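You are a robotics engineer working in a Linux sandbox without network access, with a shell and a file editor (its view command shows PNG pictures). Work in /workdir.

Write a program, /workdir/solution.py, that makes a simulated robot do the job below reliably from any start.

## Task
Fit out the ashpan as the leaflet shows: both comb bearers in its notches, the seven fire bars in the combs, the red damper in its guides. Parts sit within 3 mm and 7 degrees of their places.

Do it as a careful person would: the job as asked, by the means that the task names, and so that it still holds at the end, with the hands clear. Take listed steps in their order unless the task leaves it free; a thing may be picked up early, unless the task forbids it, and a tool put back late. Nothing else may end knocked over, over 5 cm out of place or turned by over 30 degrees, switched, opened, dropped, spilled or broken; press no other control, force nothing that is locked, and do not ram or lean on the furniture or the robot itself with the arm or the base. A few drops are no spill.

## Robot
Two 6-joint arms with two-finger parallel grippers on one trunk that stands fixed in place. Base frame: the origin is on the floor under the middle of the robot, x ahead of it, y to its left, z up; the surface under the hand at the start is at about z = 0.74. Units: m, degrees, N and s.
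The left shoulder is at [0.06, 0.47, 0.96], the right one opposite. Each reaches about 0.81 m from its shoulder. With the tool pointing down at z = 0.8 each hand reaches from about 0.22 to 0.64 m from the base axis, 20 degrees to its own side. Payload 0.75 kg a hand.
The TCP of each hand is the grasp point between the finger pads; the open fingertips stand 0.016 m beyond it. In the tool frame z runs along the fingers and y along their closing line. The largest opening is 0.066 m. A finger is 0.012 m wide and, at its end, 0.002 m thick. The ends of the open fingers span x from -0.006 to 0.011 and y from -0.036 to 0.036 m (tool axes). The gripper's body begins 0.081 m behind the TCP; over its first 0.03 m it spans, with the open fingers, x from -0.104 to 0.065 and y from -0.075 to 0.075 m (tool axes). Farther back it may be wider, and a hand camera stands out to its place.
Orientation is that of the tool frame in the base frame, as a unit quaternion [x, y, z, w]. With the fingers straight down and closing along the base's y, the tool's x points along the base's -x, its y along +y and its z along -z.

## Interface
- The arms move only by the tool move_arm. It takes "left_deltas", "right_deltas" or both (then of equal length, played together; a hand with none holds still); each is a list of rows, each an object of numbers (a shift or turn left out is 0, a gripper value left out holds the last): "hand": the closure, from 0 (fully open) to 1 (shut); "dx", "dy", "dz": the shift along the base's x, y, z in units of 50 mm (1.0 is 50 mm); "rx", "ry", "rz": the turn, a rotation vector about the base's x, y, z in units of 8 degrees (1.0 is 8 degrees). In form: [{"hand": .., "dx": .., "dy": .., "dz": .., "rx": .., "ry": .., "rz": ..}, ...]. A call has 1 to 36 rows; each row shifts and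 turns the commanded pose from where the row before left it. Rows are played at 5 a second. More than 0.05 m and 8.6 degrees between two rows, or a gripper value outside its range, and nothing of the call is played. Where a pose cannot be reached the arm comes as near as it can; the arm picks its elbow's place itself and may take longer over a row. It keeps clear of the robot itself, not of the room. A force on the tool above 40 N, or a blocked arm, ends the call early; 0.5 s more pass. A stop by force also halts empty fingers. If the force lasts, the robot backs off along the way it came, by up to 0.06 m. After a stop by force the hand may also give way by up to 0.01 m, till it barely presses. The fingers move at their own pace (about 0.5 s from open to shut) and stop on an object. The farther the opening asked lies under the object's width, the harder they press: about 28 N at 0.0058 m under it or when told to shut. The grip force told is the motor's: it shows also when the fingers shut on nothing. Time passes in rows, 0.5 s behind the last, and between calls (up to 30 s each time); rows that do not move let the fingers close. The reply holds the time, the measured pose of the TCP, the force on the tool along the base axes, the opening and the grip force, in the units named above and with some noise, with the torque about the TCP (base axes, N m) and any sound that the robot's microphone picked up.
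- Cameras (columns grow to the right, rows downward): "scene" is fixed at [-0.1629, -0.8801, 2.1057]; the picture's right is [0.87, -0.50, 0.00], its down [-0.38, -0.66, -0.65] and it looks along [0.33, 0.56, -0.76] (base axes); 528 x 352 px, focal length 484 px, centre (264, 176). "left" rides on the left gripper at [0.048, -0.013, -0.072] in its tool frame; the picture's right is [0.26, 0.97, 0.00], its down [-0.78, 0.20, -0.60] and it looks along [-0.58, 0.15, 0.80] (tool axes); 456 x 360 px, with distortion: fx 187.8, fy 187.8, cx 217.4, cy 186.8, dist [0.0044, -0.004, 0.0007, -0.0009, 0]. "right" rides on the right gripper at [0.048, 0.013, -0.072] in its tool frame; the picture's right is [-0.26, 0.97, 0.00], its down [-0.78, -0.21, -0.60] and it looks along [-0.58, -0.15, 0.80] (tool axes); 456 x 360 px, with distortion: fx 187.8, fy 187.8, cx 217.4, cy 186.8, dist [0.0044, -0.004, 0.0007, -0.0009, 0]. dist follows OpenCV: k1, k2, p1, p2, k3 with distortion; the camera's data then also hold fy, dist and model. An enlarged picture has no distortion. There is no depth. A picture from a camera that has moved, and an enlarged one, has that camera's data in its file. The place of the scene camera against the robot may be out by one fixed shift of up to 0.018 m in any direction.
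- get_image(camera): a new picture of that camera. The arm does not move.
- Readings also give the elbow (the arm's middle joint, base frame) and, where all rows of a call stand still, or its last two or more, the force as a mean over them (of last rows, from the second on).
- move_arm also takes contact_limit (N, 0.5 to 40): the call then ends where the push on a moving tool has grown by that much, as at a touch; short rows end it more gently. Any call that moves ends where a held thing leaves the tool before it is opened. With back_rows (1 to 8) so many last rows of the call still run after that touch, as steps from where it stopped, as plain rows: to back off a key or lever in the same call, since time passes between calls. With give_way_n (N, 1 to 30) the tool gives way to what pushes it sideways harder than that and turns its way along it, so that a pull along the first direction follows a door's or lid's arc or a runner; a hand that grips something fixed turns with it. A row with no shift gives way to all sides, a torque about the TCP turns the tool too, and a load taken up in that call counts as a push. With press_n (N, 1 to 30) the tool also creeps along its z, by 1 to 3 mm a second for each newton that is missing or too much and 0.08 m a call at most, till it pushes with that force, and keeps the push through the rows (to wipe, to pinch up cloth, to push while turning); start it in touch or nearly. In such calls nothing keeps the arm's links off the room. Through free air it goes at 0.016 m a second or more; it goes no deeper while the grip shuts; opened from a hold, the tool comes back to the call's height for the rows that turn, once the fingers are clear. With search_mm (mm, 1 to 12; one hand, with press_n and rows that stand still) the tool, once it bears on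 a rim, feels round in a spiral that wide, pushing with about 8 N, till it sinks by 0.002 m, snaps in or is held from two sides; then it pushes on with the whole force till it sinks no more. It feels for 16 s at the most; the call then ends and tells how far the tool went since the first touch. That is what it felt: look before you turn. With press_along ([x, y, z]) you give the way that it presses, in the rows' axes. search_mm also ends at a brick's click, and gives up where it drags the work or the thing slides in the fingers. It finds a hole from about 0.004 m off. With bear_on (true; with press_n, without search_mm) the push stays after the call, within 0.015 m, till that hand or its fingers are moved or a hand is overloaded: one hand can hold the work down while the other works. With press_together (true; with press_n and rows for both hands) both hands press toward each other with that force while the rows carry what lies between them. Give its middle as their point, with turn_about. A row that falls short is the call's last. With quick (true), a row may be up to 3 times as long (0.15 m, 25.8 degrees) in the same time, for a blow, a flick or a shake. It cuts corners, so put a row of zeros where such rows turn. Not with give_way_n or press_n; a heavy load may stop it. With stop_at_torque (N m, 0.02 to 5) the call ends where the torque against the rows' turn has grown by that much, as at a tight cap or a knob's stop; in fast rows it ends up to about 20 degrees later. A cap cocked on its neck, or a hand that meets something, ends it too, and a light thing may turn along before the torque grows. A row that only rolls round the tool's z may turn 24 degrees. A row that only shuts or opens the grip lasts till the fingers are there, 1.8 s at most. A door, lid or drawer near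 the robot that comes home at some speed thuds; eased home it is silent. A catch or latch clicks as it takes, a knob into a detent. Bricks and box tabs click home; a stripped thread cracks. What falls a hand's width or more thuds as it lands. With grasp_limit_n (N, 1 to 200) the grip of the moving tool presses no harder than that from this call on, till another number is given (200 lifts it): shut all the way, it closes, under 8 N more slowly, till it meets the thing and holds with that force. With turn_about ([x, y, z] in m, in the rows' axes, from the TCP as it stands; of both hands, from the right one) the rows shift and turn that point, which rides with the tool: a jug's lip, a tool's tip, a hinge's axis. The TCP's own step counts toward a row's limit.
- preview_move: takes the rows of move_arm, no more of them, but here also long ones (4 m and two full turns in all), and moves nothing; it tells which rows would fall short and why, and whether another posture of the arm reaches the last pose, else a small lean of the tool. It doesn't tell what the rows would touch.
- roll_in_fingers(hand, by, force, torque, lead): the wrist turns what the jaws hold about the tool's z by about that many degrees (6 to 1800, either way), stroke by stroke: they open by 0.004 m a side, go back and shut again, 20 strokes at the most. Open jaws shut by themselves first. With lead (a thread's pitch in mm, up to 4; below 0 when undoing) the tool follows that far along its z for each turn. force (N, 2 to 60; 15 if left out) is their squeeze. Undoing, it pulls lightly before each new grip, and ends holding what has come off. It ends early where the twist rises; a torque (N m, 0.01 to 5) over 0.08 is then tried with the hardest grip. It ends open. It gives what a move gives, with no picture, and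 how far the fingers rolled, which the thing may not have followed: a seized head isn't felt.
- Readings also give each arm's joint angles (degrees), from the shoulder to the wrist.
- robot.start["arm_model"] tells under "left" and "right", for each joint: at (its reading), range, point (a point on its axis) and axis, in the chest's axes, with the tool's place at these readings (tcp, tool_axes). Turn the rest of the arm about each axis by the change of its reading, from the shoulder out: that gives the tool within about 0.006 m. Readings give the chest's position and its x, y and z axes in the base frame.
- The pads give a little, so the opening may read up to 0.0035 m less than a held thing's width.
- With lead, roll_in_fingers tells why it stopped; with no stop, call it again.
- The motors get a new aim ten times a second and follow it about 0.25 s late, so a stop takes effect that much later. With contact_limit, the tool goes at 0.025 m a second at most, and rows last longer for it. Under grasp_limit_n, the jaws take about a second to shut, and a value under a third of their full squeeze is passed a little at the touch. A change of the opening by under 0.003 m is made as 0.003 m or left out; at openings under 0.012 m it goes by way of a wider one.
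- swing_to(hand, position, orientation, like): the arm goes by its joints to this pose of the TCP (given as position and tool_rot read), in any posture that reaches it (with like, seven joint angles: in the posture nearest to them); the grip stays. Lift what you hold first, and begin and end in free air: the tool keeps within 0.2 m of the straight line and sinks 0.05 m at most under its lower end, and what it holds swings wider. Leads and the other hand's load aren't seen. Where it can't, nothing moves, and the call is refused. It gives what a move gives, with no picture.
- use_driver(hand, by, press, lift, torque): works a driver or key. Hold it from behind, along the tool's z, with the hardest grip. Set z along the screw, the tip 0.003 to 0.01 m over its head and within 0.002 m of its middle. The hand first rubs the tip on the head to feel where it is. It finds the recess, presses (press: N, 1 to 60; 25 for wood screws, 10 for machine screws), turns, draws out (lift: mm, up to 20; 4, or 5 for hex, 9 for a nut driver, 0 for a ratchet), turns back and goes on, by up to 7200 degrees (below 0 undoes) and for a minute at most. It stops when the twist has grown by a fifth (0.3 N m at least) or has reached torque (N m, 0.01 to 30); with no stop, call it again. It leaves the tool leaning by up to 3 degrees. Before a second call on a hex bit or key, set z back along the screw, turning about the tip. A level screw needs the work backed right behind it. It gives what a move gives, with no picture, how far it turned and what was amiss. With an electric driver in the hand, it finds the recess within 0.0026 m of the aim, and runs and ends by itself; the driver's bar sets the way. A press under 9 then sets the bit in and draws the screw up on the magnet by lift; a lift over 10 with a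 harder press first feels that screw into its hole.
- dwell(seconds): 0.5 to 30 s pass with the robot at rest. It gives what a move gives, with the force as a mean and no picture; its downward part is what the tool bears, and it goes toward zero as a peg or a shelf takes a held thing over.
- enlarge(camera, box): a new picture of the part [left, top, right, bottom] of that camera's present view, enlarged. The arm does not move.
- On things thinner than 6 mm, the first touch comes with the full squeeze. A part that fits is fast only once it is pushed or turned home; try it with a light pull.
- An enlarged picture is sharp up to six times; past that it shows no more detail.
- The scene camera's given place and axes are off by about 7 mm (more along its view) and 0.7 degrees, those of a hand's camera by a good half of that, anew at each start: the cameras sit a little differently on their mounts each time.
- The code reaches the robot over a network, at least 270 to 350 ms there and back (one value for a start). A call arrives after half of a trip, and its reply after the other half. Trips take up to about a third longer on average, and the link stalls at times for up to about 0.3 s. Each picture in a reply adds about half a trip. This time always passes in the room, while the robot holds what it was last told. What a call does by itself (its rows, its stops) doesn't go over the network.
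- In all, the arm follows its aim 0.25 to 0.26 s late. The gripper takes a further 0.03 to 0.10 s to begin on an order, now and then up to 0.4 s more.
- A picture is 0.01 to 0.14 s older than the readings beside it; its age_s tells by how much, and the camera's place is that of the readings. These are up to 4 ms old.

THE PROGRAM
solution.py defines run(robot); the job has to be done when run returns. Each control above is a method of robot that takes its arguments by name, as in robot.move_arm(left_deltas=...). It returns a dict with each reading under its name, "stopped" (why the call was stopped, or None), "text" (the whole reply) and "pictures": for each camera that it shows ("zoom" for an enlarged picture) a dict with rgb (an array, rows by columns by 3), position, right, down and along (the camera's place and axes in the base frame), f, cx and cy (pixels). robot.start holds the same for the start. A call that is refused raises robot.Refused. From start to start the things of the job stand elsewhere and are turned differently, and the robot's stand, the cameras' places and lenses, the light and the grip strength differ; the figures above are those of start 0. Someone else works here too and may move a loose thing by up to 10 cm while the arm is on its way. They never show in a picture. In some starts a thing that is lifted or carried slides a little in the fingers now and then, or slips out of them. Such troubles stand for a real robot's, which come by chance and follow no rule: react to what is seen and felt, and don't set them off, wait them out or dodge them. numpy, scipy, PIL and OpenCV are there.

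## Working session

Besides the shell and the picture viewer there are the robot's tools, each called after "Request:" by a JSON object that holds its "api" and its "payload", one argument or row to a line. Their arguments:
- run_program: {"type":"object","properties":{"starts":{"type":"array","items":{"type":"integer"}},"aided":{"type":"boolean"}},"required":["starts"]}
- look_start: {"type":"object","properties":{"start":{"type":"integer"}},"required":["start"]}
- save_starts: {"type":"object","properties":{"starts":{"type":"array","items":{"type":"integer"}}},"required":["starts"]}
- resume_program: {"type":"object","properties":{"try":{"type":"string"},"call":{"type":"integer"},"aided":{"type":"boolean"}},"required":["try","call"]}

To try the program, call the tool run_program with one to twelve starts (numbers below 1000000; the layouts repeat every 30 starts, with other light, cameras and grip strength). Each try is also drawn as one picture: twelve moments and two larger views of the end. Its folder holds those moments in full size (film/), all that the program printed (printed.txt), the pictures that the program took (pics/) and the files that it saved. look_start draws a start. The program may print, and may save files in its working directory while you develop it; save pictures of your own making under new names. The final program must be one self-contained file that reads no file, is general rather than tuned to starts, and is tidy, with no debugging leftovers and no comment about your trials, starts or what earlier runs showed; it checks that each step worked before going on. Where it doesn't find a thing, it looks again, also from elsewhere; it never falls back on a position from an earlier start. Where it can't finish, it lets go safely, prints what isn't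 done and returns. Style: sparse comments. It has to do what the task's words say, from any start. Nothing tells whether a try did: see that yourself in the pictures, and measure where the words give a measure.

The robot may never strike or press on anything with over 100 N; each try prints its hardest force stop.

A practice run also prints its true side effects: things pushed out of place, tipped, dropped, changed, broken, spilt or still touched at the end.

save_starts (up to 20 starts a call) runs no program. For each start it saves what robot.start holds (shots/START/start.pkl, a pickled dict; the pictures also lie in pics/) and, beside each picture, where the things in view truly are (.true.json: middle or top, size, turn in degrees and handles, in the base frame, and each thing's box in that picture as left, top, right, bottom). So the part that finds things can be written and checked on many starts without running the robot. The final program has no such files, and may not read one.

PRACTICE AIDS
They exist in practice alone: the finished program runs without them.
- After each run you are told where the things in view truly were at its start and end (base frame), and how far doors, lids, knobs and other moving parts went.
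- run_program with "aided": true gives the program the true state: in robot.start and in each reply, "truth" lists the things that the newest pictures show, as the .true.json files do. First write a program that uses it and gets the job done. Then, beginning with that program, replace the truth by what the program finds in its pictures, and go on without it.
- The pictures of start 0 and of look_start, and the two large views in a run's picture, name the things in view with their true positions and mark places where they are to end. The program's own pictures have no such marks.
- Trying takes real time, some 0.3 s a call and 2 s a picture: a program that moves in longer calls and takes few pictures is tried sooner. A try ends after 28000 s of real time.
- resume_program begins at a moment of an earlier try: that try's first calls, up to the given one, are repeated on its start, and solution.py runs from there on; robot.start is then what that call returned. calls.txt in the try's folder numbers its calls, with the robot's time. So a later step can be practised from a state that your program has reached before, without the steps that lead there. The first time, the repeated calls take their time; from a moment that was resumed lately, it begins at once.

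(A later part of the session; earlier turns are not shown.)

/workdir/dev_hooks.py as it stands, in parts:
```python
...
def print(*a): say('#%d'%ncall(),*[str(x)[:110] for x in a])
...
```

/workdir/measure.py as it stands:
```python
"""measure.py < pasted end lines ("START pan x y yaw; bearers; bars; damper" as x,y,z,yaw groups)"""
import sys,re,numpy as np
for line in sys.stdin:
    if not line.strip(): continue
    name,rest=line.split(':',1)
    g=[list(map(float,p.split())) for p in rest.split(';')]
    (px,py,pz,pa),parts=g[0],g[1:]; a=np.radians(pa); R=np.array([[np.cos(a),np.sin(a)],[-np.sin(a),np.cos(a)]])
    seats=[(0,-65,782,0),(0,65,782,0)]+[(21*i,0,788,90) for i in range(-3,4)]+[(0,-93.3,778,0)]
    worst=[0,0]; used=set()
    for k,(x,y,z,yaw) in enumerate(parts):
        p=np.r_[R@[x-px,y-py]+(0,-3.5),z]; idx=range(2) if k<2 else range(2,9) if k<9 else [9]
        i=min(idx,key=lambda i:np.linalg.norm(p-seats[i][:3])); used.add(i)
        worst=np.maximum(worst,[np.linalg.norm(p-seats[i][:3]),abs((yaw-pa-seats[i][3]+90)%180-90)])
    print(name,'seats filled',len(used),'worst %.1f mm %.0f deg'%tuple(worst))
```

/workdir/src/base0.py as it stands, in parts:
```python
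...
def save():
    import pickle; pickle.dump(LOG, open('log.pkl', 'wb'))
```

Request:
{"api": "run_program", "payload": {
  "starts": [621864,879721,515331,639650,388943,856606,467267]
}}

```text
start 621864: the program ran to its end; ended at 890 s after 495 calls; force stops 0; side effects: none; picture: runs/036_start621864/film.png
truly, at the start (base frame, m): ashpan middle [0.394, 0.095, 0.765], turned 173.0 degrees; comb bearer middle [0.345, -0.107, 0.775], turned 0.0 degrees; comb bearer middle [0.36, -0.202, 0.752], turned -177.0 degrees; fire bar middle [0.418, 0.468, 0.754], turned -152.0 degrees; fire bar middle [0.345, 0.33, 0.764], turned 0.0 degrees; fire bar middle [0.345, 0.297, 0.764], turned 0.0 degrees; fire bar middle [0.345, 0.264, 0.764], turned 0.0 degrees; fire bar middle [0.345, 0.231, 0.764], turned 0.0 degrees; fire bar middle [0.345, -0.041, 0.764], turned 0.0 degrees; fire bar middle [0.345, -0.074, 0.764], turned 0.0 degrees; damper slide middle [0.345, -0.173, 0.782], turned 0.0 degrees; firegrate leaflet middle [0.741, 0.042, 0.873], turned -107.0 degrees
truly, at the end (base frame, m): ashpan middle [0.394, 0.095, 0.765], turned 173.0 degrees; comb bearer middle [0.402, 0.156, 0.782], turned -7.0 degrees; comb bearer middle [0.387, 0.026, 0.782], turned -7.0 degrees; fire bar middle [0.375, 0.093, 0.788], turned 83.0 degrees; fire bar middle [0.354, 0.097, 0.788], turned -97.0 degrees; fire bar middle [0.416, 0.089, 0.788], turned 83.0 degrees; fire bar middle [0.436, 0.086, 0.788], turned 83.0 degrees; fire bar middle [0.395, 0.091, 0.788], turned 83.0 degrees; fire bar middle [0.458, 0.082, 0.788], turned -97.0 degrees; fire bar middle [0.332, 0.098, 0.788], turned -97.0 degrees; damper slide middle [0.405, 0.184,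 0.778], turned -6.0 degrees; scrap tray middle [0.525, 0.67, 0.754], turned -90.0 degrees
Looking again: a part has slipped from the fingers
Looking again: a part has slipped from the fingers
Looking again: something is in the way of the damper
All parts are in their places.

start 879721: the program ran to its end; ended at 864 s after 501 calls; force stops 0; side effects: none; picture: runs/036_start879721/film.png
truly, at the start (base frame, m): ashpan middle [0.36, 0.028, 0.765], turned -83.0 degrees; comb bearer middle [0.345, -0.157, 0.775], turned 0.0 degrees; comb bearer middle [0.345, -0.19, 0.775], turned 0.0 degrees; fire bar middle [0.213, 0.371, 0.754], turned -74.0 degrees; fire bar middle [0.345, 0.28, 0.764], turned 0.0 degrees; fire bar middle [0.345, 0.247, 0.764], turned 0.0 degrees; fire bar middle [0.345, 0.214, 0.764], turned 0.0 degrees; fire bar middle [0.345, 0.181, 0.764], turned 0.0 degrees; fire bar middle [0.345, -0.091, 0.764], turned 0.0 degrees; fire bar middle [0.345, -0.124, 0.764], turned 0.0 degrees; damper slide middle [0.345, -0.223, 0.782], turned 0.0 degrees
truly, at the end (base frame, m): ashpan middle [0.36, 0.029, 0.765], turned -83.0 degrees; comb bearer middle [0.299, 0.022, 0.782], turned -83.0 degrees; comb bearer middle [0.428, 0.038, 0.782], turned -83.0 degrees; fire bar middle [0.367, 0.01, 0.788], turned -173.0 degrees; fire bar middle [0.359, 0.072, 0.788], turned -173.0 degrees; fire bar middle [0.361, 0.051, 0.788], turned -173.0 degrees; fire bar middle [0.364, 0.03, 0.788], turned -173.0 degrees; fire bar middle [0.356, 0.092, 0.788], turned -173.0 degrees; fire bar middle [0.369, -0.011, 0.788], turned -173.0 degrees; fire bar middle [0.372, -0.033, 0.788], turned -173.0 degrees; damper slide middle [0.271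, 0.018, 0.778], turned -83.0 degrees; scrap tray middle [0.525, 0.62, 0.754], turned -90.0 degrees; firegrate leaflet middle [0.706, 0.151, 0.873], turned -91.0 degrees
Looking again: a part has slipped from the fingers
Looking again: a part has slipped from the fingers
Looking again: something is in the way of the damper
All parts are in their places.

start 515331: the program ran to its end; ended at 621 s after 374 calls; force stops 0; side effects: none; picture: runs/036_start515331/film.png
truly, at the start (base frame, m): ashpan middle [0.454, 0.047, 0.765], turned -102.0 degrees; comb bearer middle [0.445, -0.157, 0.775], turned 0.0 degrees; comb bearer middle [0.457, -0.257, 0.752], turned -175.0 degrees; fire bar middle [0.357, 0.356, 0.754], turned -178.0 degrees; fire bar middle [0.445, 0.28, 0.764], turned 0.0 degrees; fire bar middle [0.445, 0.247, 0.764], turned 0.0 degrees; fire bar middle [0.445, 0.214, 0.764], turned 0.0 degrees; fire bar middle [0.445, 0.181, 0.764], turned 0.0 degrees; fire bar middle [0.445, -0.091, 0.764], turned 0.0 degrees; fire bar middle [0.445, -0.124, 0.764], turned 0.0 degrees; damper slide middle [0.445, -0.223, 0.782], turned 0.0 degrees
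truly, at the end (base frame, m): ashpan middle [0.454, 0.047, 0.765], turned -102.0 degrees; comb bearer middle [0.521, 0.033, 0.782], turned 78.0 degrees; comb bearer middle [0.394, 0.061, 0.782], turned 78.0 degrees; fire bar middle [0.454, 0.027, 0.788], turned -12.0 degrees; fire bar middle [0.467, 0.088, 0.788], turned 168.0 degrees; fire bar middle [0.47, 0.109, 0.788], turned 168.0 degrees; fire bar middle [0.462, 0.068, 0.788], turned 168.0 degrees; fire bar middle [0.458, 0.047, 0.788], turned -12.0 degrees; fire bar middle [0.45, 0.006, 0.788], turned -12.0 degrees; fire bar middle [0.445, -0.015, 0.788], turned -12.0 degrees; damper slide middle [0.367, 0.066, 0.778], turned -102.0 degrees; scrap tray middle [0.625, 0.62, 0.754], turned -90.0 degrees
All parts are in their places.

start 639650: the program ran to its end; ended at 713 s after 388 calls; force stops 0; side effects: none; picture: runs/036_start639650/film.png
truly, at the start (base frame, m): ashpan middle [0.418, 0.038, 0.765], turned -73.0 degrees; comb bearer middle [0.445, -0.157, 0.775], turned 0.0 degrees; comb bearer middle [0.445, -0.19, 0.775], turned 0.0 degrees; fire bar middle [0.315, 0.35, 0.754], turned 79.0 degrees; fire bar middle [0.593, 0.36, 0.754], turned -2.0 degrees; fire bar middle [0.445, 0.247, 0.764], turned 0.0 degrees; fire bar middle [0.445, 0.214, 0.764], turned 0.0 degrees; fire bar middle [0.445, 0.181, 0.764], turned 0.0 degrees; fire bar middle [0.445, -0.091, 0.764], turned 0.0 degrees; fire bar middle [0.445, -0.124, 0.764], turned 0.0 degrees; damper slide middle [0.445, -0.223, 0.782], turned 0.0 degrees
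truly, at the end (base frame, m): ashpan middle [0.418, 0.038, 0.765], turned -73.0 degrees; comb bearer middle [0.359, 0.02, 0.782], turned 107.0 degrees; comb bearer middle [0.484, 0.059, 0.782], turned 107.0 degrees; fire bar middle [0.422, 0.04, 0.788], turned 17.0 degrees; fire bar middle [0.403, 0.1, 0.788], turned -163.0 degrees; fire bar middle [0.414, 0.06, 0.788], turned -163.0 degrees; fire bar middle [0.428, 0.02, 0.788], turned -163.0 degrees; fire bar middle [0.408, 0.08, 0.788], turned -163.0 degrees; fire bar middle [0.44, -0.021, 0.788], turned 17.0 degrees; fire bar middle [0.434, 0.0, 0.788], turned 17.0 degrees; damper slide middle [0.332, 0.012, 0.778], turned -73.0 degrees; scrap tray middle [0.625, 0.62, 0.754], turned -90.0 degrees
All parts are in their places.

start 388943: the program ran to its end; ended at 688 s after 410 calls; force stops 0; side effects: none; picture: runs/036_start388943/film.png
truly, at the start (base frame, m): ashpan middle [0.387, -0.008, 0.765], turned -77.0 degrees; comb bearer middle [0.395, -0.207, 0.775], turned 0.0 degrees; comb bearer middle [0.395, -0.24, 0.775], turned 0.0 degrees; fire bar middle [0.411, 0.387, 0.754], turned -59.0 degrees; fire bar middle [0.395, 0.23, 0.764], turned 0.0 degrees; fire bar middle [0.395, 0.197, 0.764], turned 0.0 degrees; fire bar middle [0.395, 0.164, 0.764], turned 0.0 degrees; fire bar middle [0.395, 0.131, 0.764], turned 0.0 degrees; fire bar middle [0.395, -0.141, 0.764], turned 0.0 degrees; fire bar middle [0.395, -0.174, 0.764], turned 0.0 degrees; damper slide middle [0.395, -0.273, 0.782], turned 0.0 degrees
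truly, at the end (base frame, m): ashpan middle [0.387, -0.008, 0.765], turned -77.0 degrees; comb bearer middle [0.327, -0.021, 0.782], turned -77.0 degrees; comb bearer middle [0.453, 0.009, 0.782], turned -77.0 degrees; fire bar middle [0.395, -0.026, 0.788], turned -167.0 degrees; fire bar middle [0.376, 0.056, 0.788], turned -167.0 degrees; fire bar middle [0.385, 0.015, 0.788], turned -167.0 degrees; fire bar middle [0.38, 0.035, 0.788], turned -167.0 degrees; fire bar middle [0.389, -0.006, 0.788], turned 13.0 degrees; fire bar middle [0.405, -0.067, 0.788], turned -167.0 degrees; fire bar middle [0.401, -0.046, 0.788], turned -167.0 degrees; damper slide middle [0.3, -0.029, 0.778], turned 103.0 degrees; scrap tray middle [0.575, 0.57, 0.754], turned -90.0 degrees
Looking again: a part has slipped from the fingers
All parts are in their places.

start 856606: the program ran to its end; ended at 654 s after 388 calls; force stops 0; side effects: none; picture: runs/036_start856606/film.png
truly, at the start (base frame, m): ashpan middle [0.385, -0.002, 0.765], turned -6.0 degrees; comb bearer middle [0.395, -0.207, 0.775], turned 0.0 degrees; comb bearer middle [0.395, -0.24, 0.775], turned 0.0 degrees; fire bar middle [0.395, 0.263, 0.764], turned 0.0 degrees; fire bar middle [0.395, 0.23, 0.764], turned 0.0 degrees; fire bar middle [0.395, 0.197, 0.764], turned 0.0 degrees; fire bar middle [0.395, 0.164, 0.764], turned 0.0 degrees; fire bar middle [0.476, 0.381, 0.754], turned 48.0 degrees; fire bar middle [0.395, -0.141, 0.764], turned 0.0 degrees; fire bar middle [0.434, -0.307, 0.754], turned 175.0 degrees; damper slide middle [0.395, -0.273, 0.782], turned 0.0 degrees
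truly, at the end (base frame, m): ashpan middle [0.385, -0.002, 0.765], turned -6.0 degrees; comb bearer middle [0.379, -0.063, 0.782], turned 174.0 degrees; comb bearer middle [0.393, 0.066, 0.782], turned 174.0 degrees; fire bar middle [0.386, 0.002, 0.788], turned 84.0 degrees; fire bar middle [0.323, 0.008, 0.788], turned 84.0 degrees; fire bar middle [0.344, 0.005, 0.788], turned 84.0 degrees; fire bar middle [0.407, -0.001, 0.788], turned 84.0 degrees; fire bar middle [0.365, 0.003, 0.788], turned 84.0 degrees; fire bar middle [0.448, -0.005, 0.788], turned -96.0 degrees; fire bar middle [0.427, -0.003, 0.788], turned 84.0 degrees; damper slide middle [0.375, -0.092, 0.778], turned 174.0 degrees; scrap tray middle [0.575, 0.57, 0.754], turned -90.0 degrees
All parts are in their places.

start 467267: the program ran to its end; ended at 649 s after 386 calls; force stops 0; side effects: none; picture: runs/036_start467267/film.png
truly, at the start (base frame, m): ashpan middle [0.477, 0.013, 0.765], turned -83.0 degrees; comb bearer middle [0.471, -0.109, 0.752], turned -2.0 degrees; comb bearer middle [0.445, -0.24, 0.775], turned 0.0 degrees; fire bar middle [0.621, 0.288, 0.754], turned -136.0 degrees; fire bar middle [0.445, 0.23, 0.764], turned 0.0 degrees; fire bar middle [0.445, 0.197, 0.764], turned 0.0 degrees; fire bar middle [0.445, 0.164, 0.764], turned 0.0 degrees; fire bar middle [0.445, 0.131, 0.764], turned 0.0 degrees; fire bar middle [0.445, -0.141, 0.764], turned 0.0 degrees; fire bar middle [0.445, -0.174, 0.764], turned 0.0 degrees; damper slide middle [0.445, -0.273, 0.782], turned 0.0 degrees
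truly, at the end (base frame, m): ashpan middle [0.477, 0.013, 0.765], turned -83.0 degrees; comb bearer middle [0.545, 0.022, 0.782], turned -83.0 degrees; comb bearer middle [0.416, 0.007, 0.782], turned -83.0 degrees; fire bar middle [0.483, -0.005, 0.788], turned -173.0 degrees; fire bar middle [0.481, 0.015, 0.788], turned -174.0 degrees; fire bar middle [0.477, 0.036, 0.788], turned -173.0 degrees; fire bar middle [0.475, 0.057, 0.788], turned 7.0 degrees; fire bar middle [0.472, 0.078, 0.788], turned 7.0 degrees; fire bar middle [0.486, -0.026, 0.788], turned 7.0 degrees; fire bar middle [0.488, -0.048, 0.788], turned 7.0 degrees; damper slide middle [0.387, 0.003, 0.778], turned -84.0 degrees; scrap tray middle [0.625, 0.57, 0.754], turned -90.0 degrees
All parts are in their places.
```

```bash
cd /workdir && python3 measure.py <<'E'
621864: 394 95 765 173; 402 156 782 -7; 387 26 782 -7; 375 93 788 83; 354 97 788 -97; 416 89 788 83; 436 86 788 83; 395 91 788 83; 458 82 788 -97; 332 98 788 -97; 405 184 778 -6
879721: 360 29 765 -83; 299 22 782 -83; 428 38 782 -83; 367 10 788 -173; 359 72 788 -173; 361 51 788 -173; 364 30 788 -173; 356 92 788 -173; 369 -11 788 -173; 372 -33 788 -173; 271 18 778 -83
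515331: 454 47 765 -102; 521 33 782 78; 394 61 782 78; 454 27 788 -12; 467 88 788 168; 470 109 788 168; 462 68 788 168; 458 47 788 -12; 450 6 788 -12; 445 -15 788 -12; 367 66 778 -102
639650: 418 38 765 -73; 359 20 782 107; 484 59 782 107; 422 40 788 17; 403 100 788 -163; 414 60 788 -163; 428 20 788 -163; 408 80 788 -163; 440 -21 788 17; 434 0 788 17; 332 12 778 -73
388943: 387 -8 765 -77; 327 -21 782 -77; 453 9 782 -77; 395 -26 788 -167; 376 56 788 -167; 385 15 788 -167; 380 35 788 -167; 389 -6 788 13; 405 -67 788 -167; 401 -46 788 -167; 300 -29 778 103
856606: 385 -2 765 -6; 379 -63 782 174; 393 66 782 174; 386 2 788 84; 323 8 788 84; 344 5 788 84; 407 -1 788 84; 365 3 788 84; 448 -5 788 -96; 427 -3 788 84; 375 -92 778 174
467267: 477 13 765 -83; 545 22 782 -83; 416 7 782 -83; 483 -5 788 -173; 481 15 788 -174; 477 36 788 -173; 475 57 788 7; 472 78 788 7; 486 -26 788 7; 488 -48 788 7; 387 3 778 -84
E
cmp solution.py plain_036.py
```

```text
621864 seats filled 10 worst 2.6 mm 1 deg
879721 seats filled 10 worst 1.7 mm 0 deg
515331 seats filled 10 worst 1.6 mm 0 deg
639650 seats filled 10 worst 1.5 mm 0 deg
388943 seats filled 10 worst 2.4 mm 0 deg
856606 seats filled 10 worst 1.0 mm 0 deg
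467267 seats filled 10 worst 2.4 mm 1 deg
```

Request:
{"api": "run_program", "payload": {
  "starts": [979330,233052,825156,786327,156182,716388,177963]
}}

```text
start 979330: the program ran to its end; ended at 2550 s after 1329 calls; force stops 0; side effects: none; picture: runs/037_start979330/film.png
truly, at the start (base frame, m): ashpan middle [0.309, 0.053, 0.765], turned 5.0 degrees; comb bearer middle [0.345, -0.157, 0.775], turned 0.0 degrees; comb bearer middle [0.345, -0.19, 0.775], turned 0.0 degrees; fire bar middle [0.345, 0.313, 0.764], turned 0.0 degrees; fire bar middle [0.345, 0.28, 0.764], turned 0.0 degrees; fire bar middle [0.345, 0.247, 0.764], turned 0.0 degrees; fire bar middle [0.345, 0.214, 0.764], turned 0.0 degrees; fire bar middle [0.345, 0.181, 0.764], turned 0.0 degrees; fire bar middle [0.345, -0.091, 0.764], turned 0.0 degrees; fire bar middle [0.345, -0.124, 0.764], turned 0.0 degrees; damper slide middle [0.345, -0.223, 0.782], turned 0.0 degrees; firegrate leaflet middle [0.663, 0.144, 0.873], turned -73.0 degrees
truly, at the end (base frame, m): ashpan middle [0.309, 0.053, 0.765], turned 5.0 degrees; comb bearer middle [0.315, -0.009, 0.782], turned -175.0 degrees; comb bearer middle [0.304, 0.121, 0.782], turned -175.0 degrees; fire bar middle [0.372, 0.062, 0.788], turned 95.0 degrees; fire bar middle [0.351, 0.06, 0.788], turned 95.0 degrees; fire bar middle [0.246, 0.052, 0.788], turned -85.0 degrees; fire bar middle [0.33, 0.058, 0.788], turned 95.0 degrees; fire bar middle [0.267, 0.053, 0.788], turned -85.0 degrees; fire bar middle [0.309, 0.057, 0.788], turned -85.0 degrees; fire bar middle [0.288, 0.055, 0.788], turned -85.0 degrees; damper slide middle [0.32, -0.035, 0.795], turned -173.0 degrees; firegrate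 leaflet middle [0.663, 0.144, 0.873], turned -73.0 degrees
Looking again: a part has slipped from the fingers
Looking again: a part has slipped from the fingers
Looking again: something is in the way of the damper
Looking again: a part has slipped from the fingers
Looking again: no grip takes a damper to its seat
Looking again: no damper is in sight
Looking again: no damper is in sight
Looking again: no damper is in sight
Looking again: no grip takes a damper to its seat
Looking again: no damper is in sight
Looking again: no damper is in sight
Looking again: no damper is in sight
Looking again: no damper is in sight
Looking again: no damper is in sight
Looking again: no damper is in sight
Not done: damper

start 233052: the program ran to its end; ended at 644 s after 375 calls; force stops 0; side effects: none; picture: runs/037_start233052/film.png
truly, at the start (base frame, m): ashpan middle [0.358, -0.007, 0.765], turned -80.0 degrees; comb bearer middle [0.395, -0.207, 0.775], turned 0.0 degrees; comb bearer middle [0.395, -0.24, 0.775], turned 0.0 degrees; fire bar middle [0.445, 0.338, 0.754], turned 113.0 degrees; fire bar middle [0.395, 0.23, 0.764], turned 0.0 degrees; fire bar middle [0.395, 0.197, 0.764], turned 0.0 degrees; fire bar middle [0.395, 0.164, 0.764], turned 0.0 degrees; fire bar middle [0.395, 0.131, 0.764], turned 0.0 degrees; fire bar middle [0.395, -0.141, 0.764], turned 0.0 degrees; fire bar middle [0.395, -0.174, 0.764], turned 0.0 degrees; damper slide middle [0.395, -0.273, 0.782], turned 0.0 degrees; firegrate leaflet middle [0.702, -0.022, 0.873], turned -107.0 degrees
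truly, at the end (base frame, m): ashpan middle [0.358, -0.007, 0.765], turned -80.0 degrees; comb bearer middle [0.425, 0.005, 0.782], turned -80.0 degrees; comb bearer middle [0.298, -0.017, 0.782], turned -80.0 degrees; fire bar middle [0.362, -0.005, 0.788], turned 10.0 degrees; fire bar middle [0.365, -0.026, 0.788], turned -170.0 degrees; fire bar middle [0.354, 0.036, 0.788], turned -170.0 degrees; fire bar middle [0.35, 0.056, 0.788], turned -170.0 degrees; fire bar middle [0.358, 0.015, 0.788], turned 10.0 degrees; fire bar middle [0.371, -0.067, 0.788], turned -170.0 degrees; fire bar middle [0.369, -0.047, 0.788], turned -170.0 degrees; damper slide middle [0.27, -0.021, 0.778], turned -80.0 degrees; scrap tray middle [0.575, 0.57, 0.754], turned -90.0 degrees
All parts are in their places.

start 825156: the program ran to its end; ended at 626 s after 364 calls; force stops 0; side effects: none; picture: runs/037_start825156/film.png
truly, at the start (base frame, m): ashpan middle [0.433, 0.047, 0.765], turned -101.0 degrees; comb bearer middle [0.395, -0.157, 0.775], turned 0.0 degrees; comb bearer middle [0.395, -0.19, 0.775], turned 0.0 degrees; fire bar middle [0.449, 0.435, 0.754], turned 123.0 degrees; fire bar middle [0.395, 0.28, 0.764], turned 0.0 degrees; fire bar middle [0.395, 0.247, 0.764], turned 0.0 degrees; fire bar middle [0.395, 0.214, 0.764], turned 0.0 degrees; fire bar middle [0.395, 0.181, 0.764], turned 0.0 degrees; fire bar middle [0.395, -0.091, 0.764], turned 0.0 degrees; fire bar middle [0.395, -0.124, 0.764], turned 0.0 degrees; damper slide middle [0.395, -0.223, 0.782], turned 0.0 degrees
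truly, at the end (base frame, m): ashpan middle [0.433, 0.047, 0.765], turned -101.0 degrees; comb bearer middle [0.374, 0.059, 0.782], turned -101.0 degrees; comb bearer middle [0.501, 0.034, 0.782], turned -101.0 degrees; fire bar middle [0.45, 0.109, 0.788], turned -11.0 degrees; fire bar middle [0.446, 0.088, 0.788], turned 169.0 degrees; fire bar middle [0.433, 0.027, 0.788], turned 169.0 degrees; fire bar middle [0.438, 0.047, 0.788], turned 169.0 degrees; fire bar middle [0.441, 0.068, 0.788], turned 169.0 degrees; fire bar middle [0.43, 0.006, 0.788], turned -11.0 degrees; fire bar middle [0.426, -0.015, 0.788], turned 169.0 degrees; damper slide middle [0.346, 0.064, 0.778], turned -102.0 degrees; scrap tray middle [0.575, 0.62, 0.754], turned -90.0 degrees
All parts are in their places.

start 786327: the program ran to its end; ended at 2451 s after 1273 calls; force stops 0; side effects: none; picture: runs/037_start786327/film.png
truly, at the start (base frame, m): ashpan middle [0.494, -0.053, 0.765], turned 83.0 degrees; comb bearer middle [0.395, -0.257, 0.775], turned 0.0 degrees; comb bearer middle [0.395, -0.29, 0.775], turned 0.0 degrees; fire bar middle [0.366, 0.252, 0.754], turned -19.0 degrees; fire bar middle [0.395, 0.18, 0.764], turned 0.0 degrees; fire bar middle [0.395, 0.147, 0.764], turned 0.0 degrees; fire bar middle [0.395, 0.114, 0.764], turned 0.0 degrees; fire bar middle [0.395, 0.081, 0.764], turned 0.0 degrees; fire bar middle [0.395, -0.191, 0.764], turned 0.0 degrees; fire bar middle [0.354, -0.051, 0.754], turned -84.0 degrees; damper slide middle [0.395, -0.323, 0.782], turned 0.0 degrees
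truly, at the end (base frame, m): ashpan middle [0.494, -0.053, 0.765], turned 83.0 degrees; comb bearer middle [0.426, -0.045, 0.782], turned -97.0 degrees; comb bearer middle [0.555, -0.062, 0.782], turned -97.0 degrees; fire bar middle [0.366, 0.252, 0.754], turned -19.0 degrees; fire bar middle [0.395, 0.147, 0.764], turned 0.0 degrees; fire bar middle [0.395, 0.114, 0.764], turned 0.0 degrees; fire bar middle [0.487, -0.074, 0.788], turned 172.0 degrees; fire bar middle [0.484, -0.095, 0.788], turned 172.0 degrees; fire bar middle [0.482, -0.116, 0.788], turned -8.0 degrees; damper slide middle [0.395, -0.323, 0.782], turned 0.0 degrees; scrap tray middle [0.575, 0.52, 0.754], turned -90.0 degrees
Looking again: a part has slipped from the fingers
Looking again: no grip takes a bar to its seat
Looking again: no bar is in sight
Looking again: no bar is in sight
Looking again: no bar is in sight
Looking again: no bar is in sight
Looking again: no bar is in sight
Looking again: no bar is in sight
Looking again: no bar is in sight
Looking again: no bar is in sight
Looking again: no bar is in sight
Looking again: no bar is in sight
Looking again: no bar is in sight
Looking again: no bar is in sight
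Not done: fire bar 4, fire bar 5, fire bar 6, fire bar 7, damper

start 156182: the program ran to its end; ended at 672 s after 400 calls; force stops 0; side effects: none; picture: runs/037_start156182/film.png
truly, at the start (base frame, m): ashpan middle [0.486, 0.003, 0.765], turned -84.0 degrees; comb bearer middle [0.495, -0.207, 0.775], turned 0.0 degrees; comb bearer middle [0.495, -0.24, 0.775], turned 0.0 degrees; fire bar middle [0.431, 0.372, 0.754], turned -44.0 degrees; fire bar middle [0.495, 0.23, 0.764], turned 0.0 degrees; fire bar middle [0.495, 0.197, 0.764], turned 0.0 degrees; fire bar middle [0.495, 0.164, 0.764], turned 0.0 degrees; fire bar middle [0.495, 0.131, 0.764], turned 0.0 degrees; fire bar middle [0.495, -0.141, 0.764], turned 0.0 degrees; fire bar middle [0.495, -0.174, 0.764], turned 0.0 degrees; damper slide middle [0.495, -0.273, 0.782], turned 0.0 degrees
truly, at the end (base frame, m): ashpan middle [0.486, 0.003, 0.765], turned -84.0 degrees; comb bearer middle [0.425, -0.002, 0.782], turned 96.0 degrees; comb bearer middle [0.554, 0.011, 0.782], turned 96.0 degrees; fire bar middle [0.491, -0.016, 0.788], turned -174.0 degrees; fire bar middle [0.483, 0.068, 0.788], turned 6.0 degrees; fire bar middle [0.486, 0.047, 0.788], turned 6.0 degrees; fire bar middle [0.49, 0.005, 0.788], turned 5.0 degrees; fire bar middle [0.486, 0.025, 0.788], turned 6.0 degrees; fire bar middle [0.495, -0.058, 0.788], turned 6.0 degrees; fire bar middle [0.493, -0.037, 0.788], turned 6.0 degrees; damper slide middle [0.396, -0.005, 0.778], turned -85.0 degrees; scrap tray middle [0.675, 0.57, 0.754], turned -90.0 degrees
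All parts are in their places.

start 716388: the program ran to its end; ended at 887 s after 498 calls; force stops 0; side effects: none; picture: runs/037_start716388/film.png
truly, at the start (base frame, m): ashpan middle [0.576, -0.008, 0.765], turned 5.0 degrees; comb bearer middle [0.445, -0.207, 0.775], turned 0.0 degrees; comb bearer middle [0.445, -0.24, 0.775], turned 0.0 degrees; fire bar middle [0.377, 0.294, 0.744], turned 179.0 degrees; fire bar middle [0.445, 0.23, 0.764], turned 0.0 degrees; fire bar middle [0.445, 0.197, 0.764], turned 0.0 degrees; fire bar middle [0.445, 0.164, 0.764], turned 0.0 degrees; fire bar middle [0.445, 0.131, 0.764], turned 0.0 degrees; fire bar middle [0.445, -0.141, 0.764], turned 0.0 degrees; fire bar middle [0.445, -0.174, 0.764], turned 0.0 degrees; damper slide middle [0.445, -0.273, 0.782], turned 0.0 degrees
truly, at the end (base frame, m): ashpan middle [0.535, 0.002, 0.765], turned 27.0 degrees; comb bearer middle [0.563, -0.053, 0.782], turned -152.0 degrees; comb bearer middle [0.503, 0.063, 0.782], turned 28.0 degrees; fire bar middle [0.589, 0.034, 0.788], turned -63.0 degrees; fire bar middle [0.532, 0.005, 0.788], turned -63.0 degrees; fire bar middle [0.495, -0.014, 0.788], turned -63.0 degrees; fire bar middle [0.551, 0.014, 0.788], turned -62.0 degrees; fire bar middle [0.514, -0.005, 0.788], turned -63.0 degrees; fire bar middle [0.476, -0.025, 0.788], turned 117.0 degrees; fire bar middle [0.569, 0.025, 0.788], turned 117.0 degrees; damper slide middle [0.576, -0.078, 0.778], turned -153.0 degrees; scrap tray middle [0.625, 0.57, 0.754], turned -90.0 degrees
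Looking again: a bar had to be slid clear
All parts are in their places.

start 177963: the program ran to its end; ended at 759 s after 410 calls; force stops 0; side effects: none; picture: runs/037_start177963/film.png
truly, at the start (base frame, m): ashpan middle [0.474, 0.045, 0.765], turned -172.0 degrees; comb bearer middle [0.445, -0.157, 0.775], turned 0.0 degrees; comb bearer middle [0.445, -0.19, 0.775], turned 0.0 degrees; fire bar middle [0.501, 0.434, 0.754], turned -43.0 degrees; fire bar middle [0.445, 0.28, 0.764], turned 0.0 degrees; fire bar middle [0.445, 0.247, 0.764], turned 0.0 degrees; fire bar middle [0.445, 0.214, 0.764], turned 0.0 degrees; fire bar middle [0.445, 0.181, 0.764], turned 0.0 degrees; fire bar middle [0.445, -0.091, 0.764], turned 0.0 degrees; fire bar middle [0.445, -0.124, 0.764], turned 0.0 degrees; damper slide middle [0.445, -0.223, 0.782], turned 0.0 degrees
truly, at the end (base frame, m): ashpan middle [0.474, 0.045, 0.765], turned -172.0 degrees; comb bearer middle [0.467, 0.106, 0.782], turned -172.0 degrees; comb bearer middle [0.484, -0.023, 0.782], turned 7.0 degrees; fire bar middle [0.539, 0.05, 0.788], turned 98.0 degrees; fire bar middle [0.518, 0.047, 0.788], turned 98.0 degrees; fire bar middle [0.476, 0.041, 0.788], turned 98.0 degrees; fire bar middle [0.497, 0.043, 0.788], turned 98.0 degrees; fire bar middle [0.455, 0.04, 0.788], turned -82.0 degrees; fire bar middle [0.435, 0.037, 0.788], turned 98.0 degrees; fire bar middle [0.414, 0.034, 0.788], turned 98.0 degrees; damper slide middle [0.462, 0.134, 0.778], turned -172.0 degrees; scrap tray middle [0.625, 0.62, 0.754], turned -90.0 degrees
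All parts are in their places.
```

```bash
cd /workdir; cmp solution.py plain_036.py && echo same; ls runs | grep -E '^03[67]'; echo; sed -n 1,60p measure.py; echo ----; tail -25 runs/037_start979330/printed.txt; echo ----; tail -25 runs/037_start786327/printed.txt
```

```text
same
036_start388943
036_start467267
036_start515331
036_start621864
036_start639650
036_start856606
036_start879721
037_start156182
037_start177963
037_start233052
037_start716388
037_start786327
037_start825156
037_start979330

"""measure.py < pasted end lines ("START pan x y yaw; bearers; bars; damper" as x,y,z,yaw groups)"""
import sys,re,numpy as np
for line in sys.stdin:
    if not line.strip(): continue
    name,rest=line.split(':',1)
    g=[list(map(float,p.split())) for p in rest.split(';')]
    (px,py,pz,pa),parts=g[0],g[1:]; a=np.radians(pa); R=np.array([[np.cos(a),np.sin(a)],[-np.sin(a),np.cos(a)]])
    seats=[(0,-65,782,0),(0,65,782,0)]+[(21*i,0,788,90) for i in range(-3,4)]+[(0,-93.3,778,0)]
    worst=[0,0]; used=set()
    for k,(x,y,z,yaw) in enumerate(parts):
        p=np.r_[R@[x-px,y-py]+(0,-3.5),z]; idx=range(2) if k<2 else range(2,9) if k<9 else [9]
        i=min(idx,key=lambda i:np.linalg.norm(p-seats[i][:3])); used.add(i)
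        worst=np.maximum(worst,[np.linalg.norm(p-seats[i][:3]),abs((yaw-pa-seats[i][3]+90)%180-90)])
    print(name,'seats filled',len(used),'worst %.1f mm %.0f deg'%tuple(worst))
----
Looking again: a part has slipped from the fingers
Looking again: a part has slipped from the fingers
Looking again: something is in the way of the damper
Looking again: a part has slipped from the fingers
Looking again: no grip takes a damper to its seat
Looking again: no damper is in sight
Looking again: no damper is in sight
Looking again: no damper is in sight
Looking again: no grip takes a damper to its seat
Looking again: no damper is in sight
Looking again: no damper is in sight
Looking again: no damper is in sight
Looking again: no damper is in sight
Looking again: no damper is in sight
Looking again: no damper is in sight
Not done: damper
----
Looking again: a part has slipped from the fingers
Looking again: no grip takes a bar to its seat
Looking again: no bar is in sight
Looking again: no bar is in sight
Looking again: no bar is in sight
Looking again: no bar is in sight
Looking again: no bar is in sight
Looking again: no bar is in sight
Looking again: no bar is in sight
Looking again: no bar is in sight
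Looking again: no bar is in sight
Looking again: no bar is in sight
Looking again: no bar is in sight
Looking again: no bar is in sight
Not done: fire bar 4, fire bar 5, fire bar 6, fire bar 7, damper
```

View /workdir/runs/037_start979330/film.png

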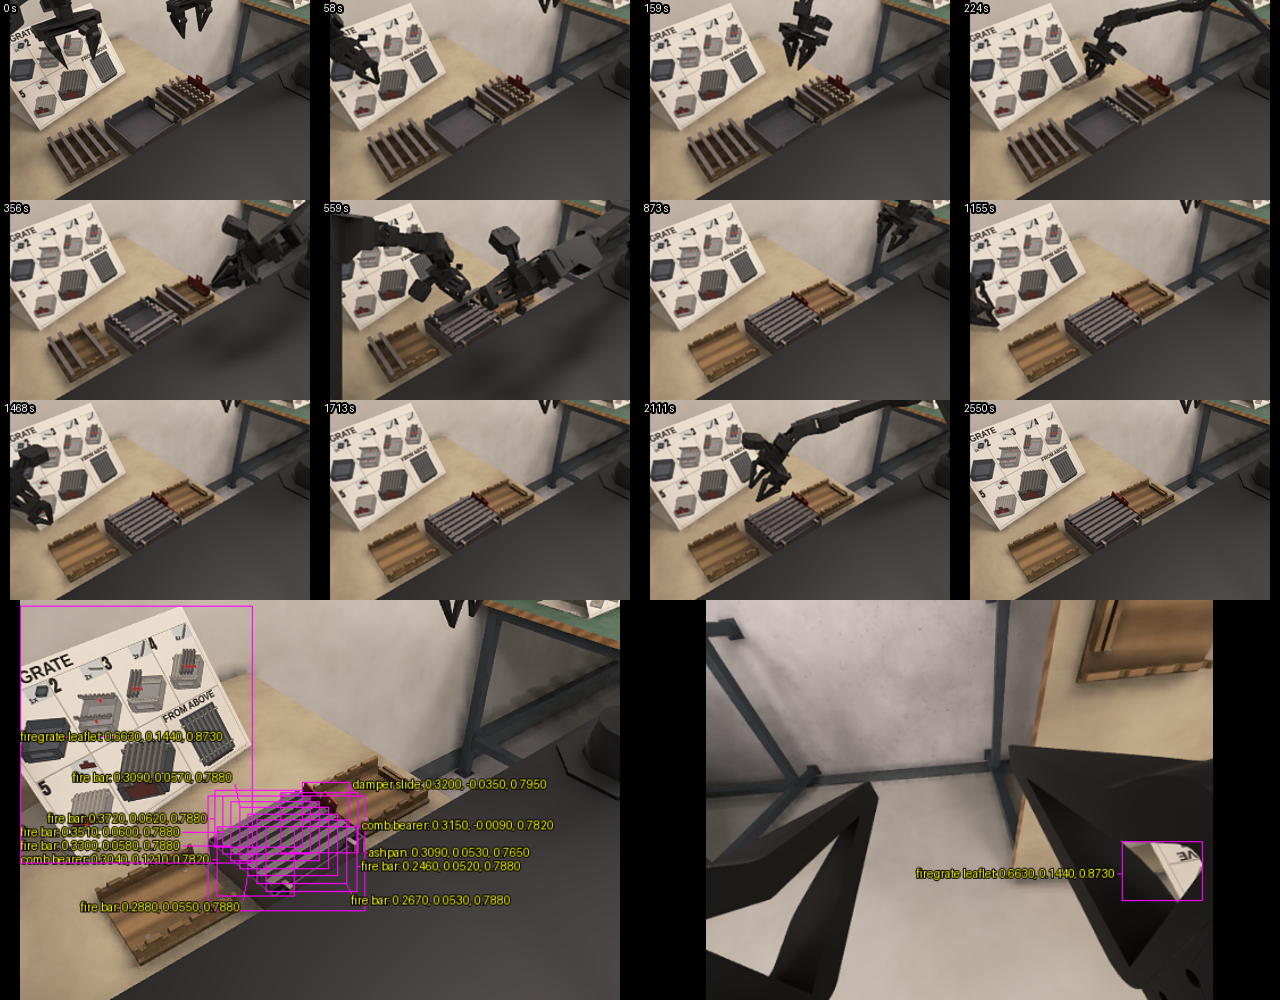

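View /workdir/runs/037_start786327/film.png

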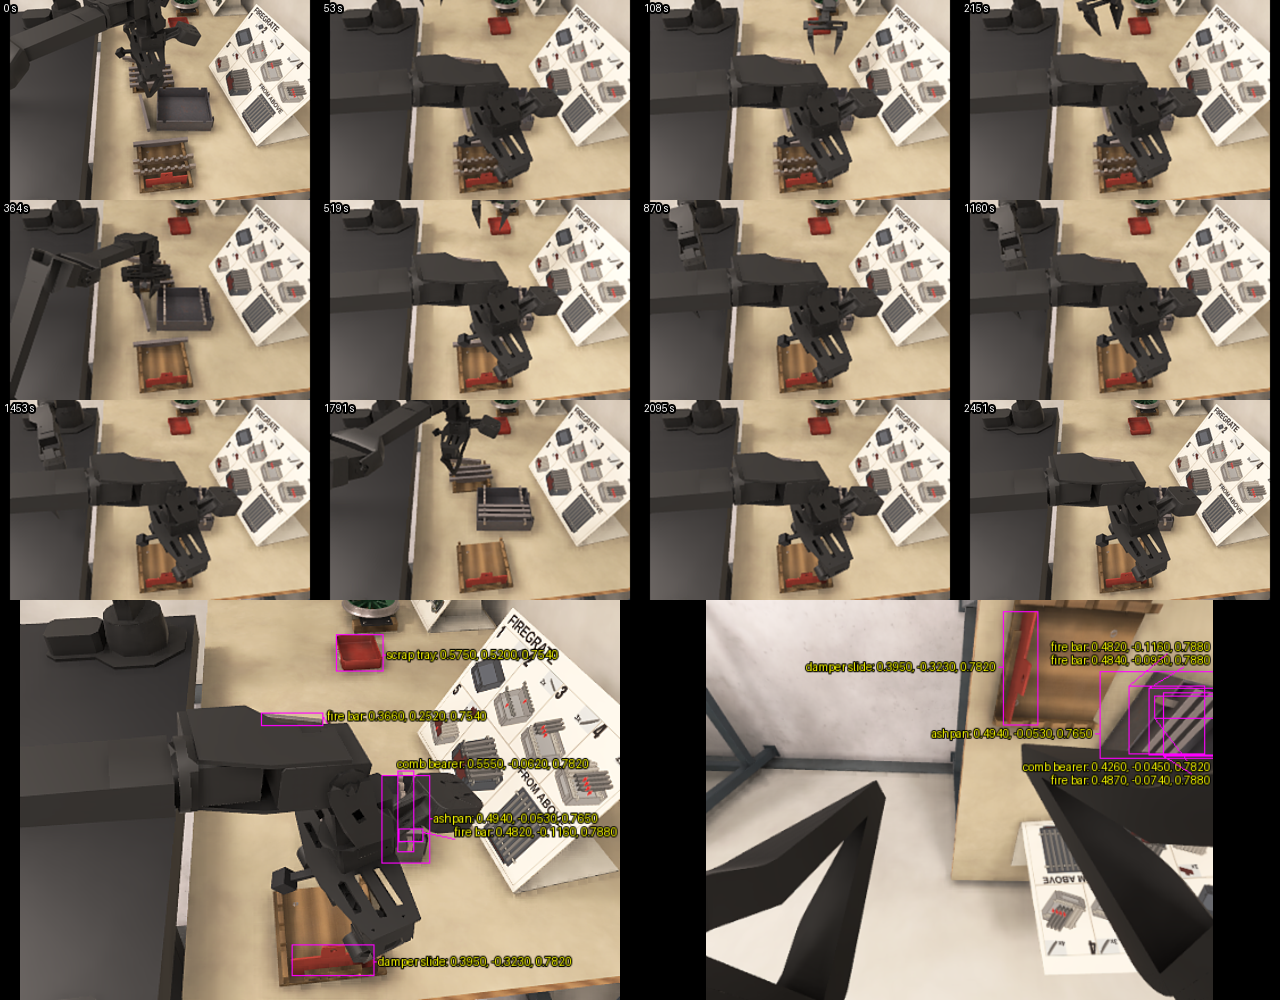

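```bash
cd /workdir/runs/037_start786327; ls . film; /usr/bin/env python3 - <<'E'
from PIL import Image
import glob
fs=sorted(glob.glob('film/*.png'))+sorted(glob.glob('film/*.jpg'))
print(fs)
ims=[Image.open(f).convert('RGB') for f in (fs[0],fs[4],fs[9])]
w,h=ims[0].size
out=Image.new('RGB',(1500,700))
for i,im in enumerate(ims):
    out.paste(im.crop((int(w*.3),int(h*.1),int(w*.78),h)).resize((500,700),Image.LANCZOS),(500*i,0))
out.save('/tmp/fail_786327.png')
E
```

```text
.:
calls.txt
film
film.png
pics
printed.txt
solution.py

film:
00_0s.png
01_53s.png
02_108s.png
03_215s.png
04_364s.png
05_519s.png
06_870s.png
07_1160s.png
08_1453s.png
09_1791s.png
10_2095s.png
11_2451s.png
['film/00_0s.png', 'film/01_53s.png', 'film/02_108s.png', 'film/03_215s.png', 'film/04_364s.png', 'film/05_519s.png', 'film/06_870s.png', 'film/07_1160s.png', 'film/08_1453s.png', 'film/09_1791s.png', 'film/10_2095s.png', 'film/11_2451s.png']
```

View /tmp/fail_786327.png

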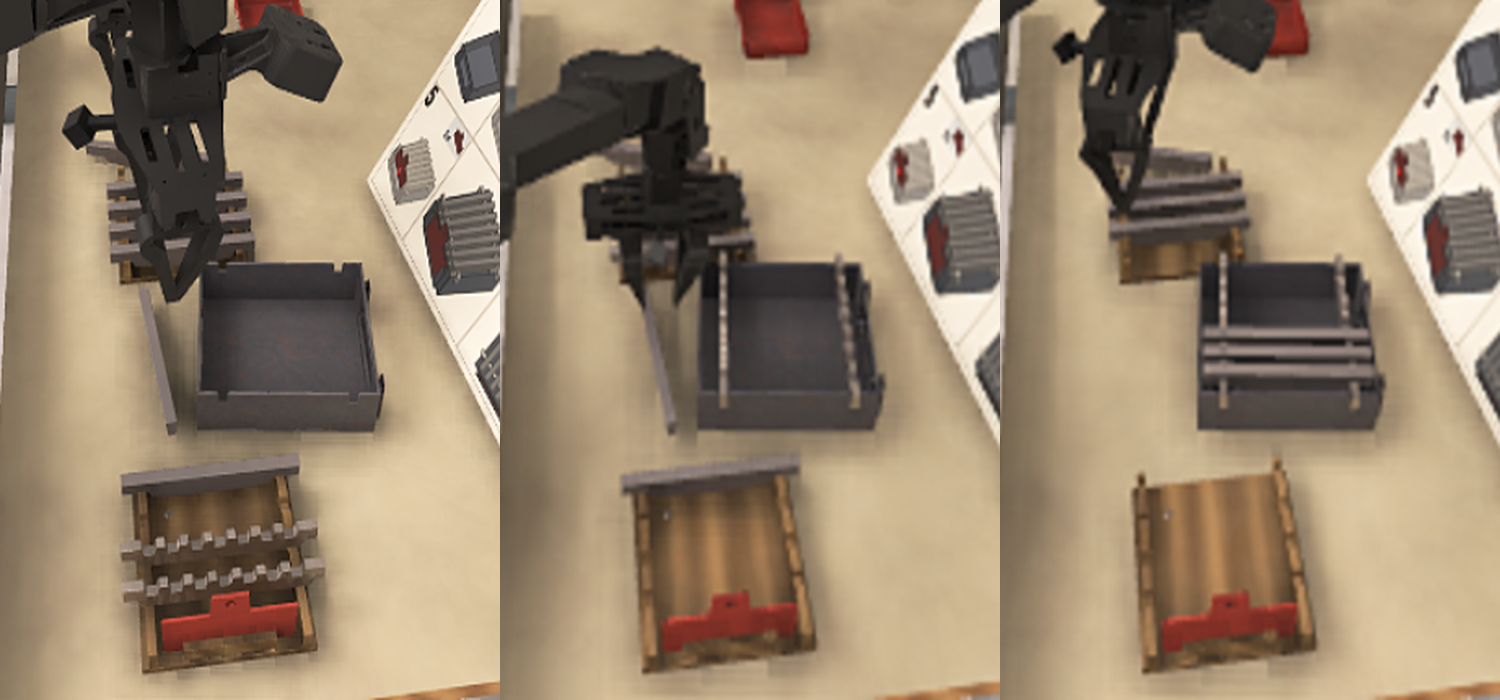

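```bash
cd /workdir/runs; for d in 03[3-7]_*; do echo "$d calls=$(wc -l < $d/calls.txt) pics=$(ls $d/pics | wc -l) born=$(stat -c %w $d | cut -c12-19) first=$(ls -tr --time-style=+%T -l $d/pics | sed -n 2p | awk '{print $6}') last=$(stat -c %y $d/film.png | cut -c12-19)"; done; ls -l --time-style=+%T ../plain_036.py ../solution.py; grep -n "is in sight\|no grip takes" ../solution.py
```

```text
033_start138 calls=933 pics=828 born=00:16:55 first=00:00:00 last=00:00:00
033_start145 calls=737 pics=648 born=00:16:14 first=00:00:00 last=00:00:00
033_start163 calls=1042 pics=1152 born=00:16:13 first=00:00:00 last=00:00:00
033_start274 calls=889 pics=906 born=00:16:09 first=00:00:00 last=00:00:00
033_start487737 calls=549 pics=480 born=00:16:13 first=00:00:00 last=00:00:00
033_start600018 calls=479 pics=396 born=00:17:00 first=00:00:00 last=00:00:00
033_start600025 calls=720 pics=590 born=00:17:04 first=00:00:00 last=00:00:00
033_start957359 calls=396 pics=362 born=00:17:04 first=00:00:00 last=00:00:00
034_start268375 calls=502 pics=450 born=01:44:25 first=00:00:00 last=00:00:00
034_start345678 calls=596 pics=526 born=01:44:23 first=00:00:00 last=00:00:00
034_start431155 calls=539 pics=534 born=01:44:21 first=00:00:00 last=00:00:00
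034_start600025 calls=458 pics=412 born=01:45:05 first=00:00:00 last=00:00:00
034_start722215 calls=466 pics=428 born=01:44:25 first=00:00:00 last=00:00:00
034_start871208 calls=468 pics=412 born=01:45:07 first=00:00:00 last=00:00:00
035_start431155 calls=707 pics=344 born=02:29:47 first=00:00:00 last=00:00:00
036_start388943 calls=410 pics=382 born=03:09:38 first=00:00:00 last=00:00:00
036_start467267 calls=386 pics=354 born=03:09:38 first=00:00:00 last=00:00:00
036_start515331 calls=374 pics=346 born=03:09:09 first=00:00:00 last=00:00:00
036_start621864 calls=495 pics=454 born=03:09:10 first=00:00:00 last=00:00:00
036_start639650 calls=388 pics=358 born=03:09:38 first=00:00:00 last=00:00:00
036_start856606 calls=388 pics=370 born=03:09:08 first=00:00:00 last=00:00:00
036_start879721 calls=501 pics=472 born=03:09:08 first=00:00:00 last=00:00:00
037_start156182 calls=400 pics=368 born=03:39:34 first=00:00:00 last=00:00:00
037_start177963 calls=410 pics=360 born=03:39:37 first=00:00:00 last=00:00:00
037_start233052 calls=375 pics=358 born=03:38:59 first=00:00:00 last=00:00:00
037_start716388 calls=498 pics=428 born=03:38:59 first=00:00:00 last=00:00:00
037_start786327 calls=1273 pics=1552 born=03:39:34 first=00:00:00 last=00:00:00
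037_start825156 calls=364 pics=342 born=03:39:00 first=00:00:00 last=00:00:00
037_start979330 calls=1329 pics=1546 born=03:39:00 first=00:00:00 last=00:00:00
-rw-r--r-- 1 agent agent 105891 03:07:33 ../plain_036.py
-rw-r--r-- 1 agent agent 105891 03:07:33 ../solution.py
1943:                raise Setback(f'no {seat.kind} is in sight')
1955:        raise Setback(f'no grip takes a {seat.kind} to its seat')
```

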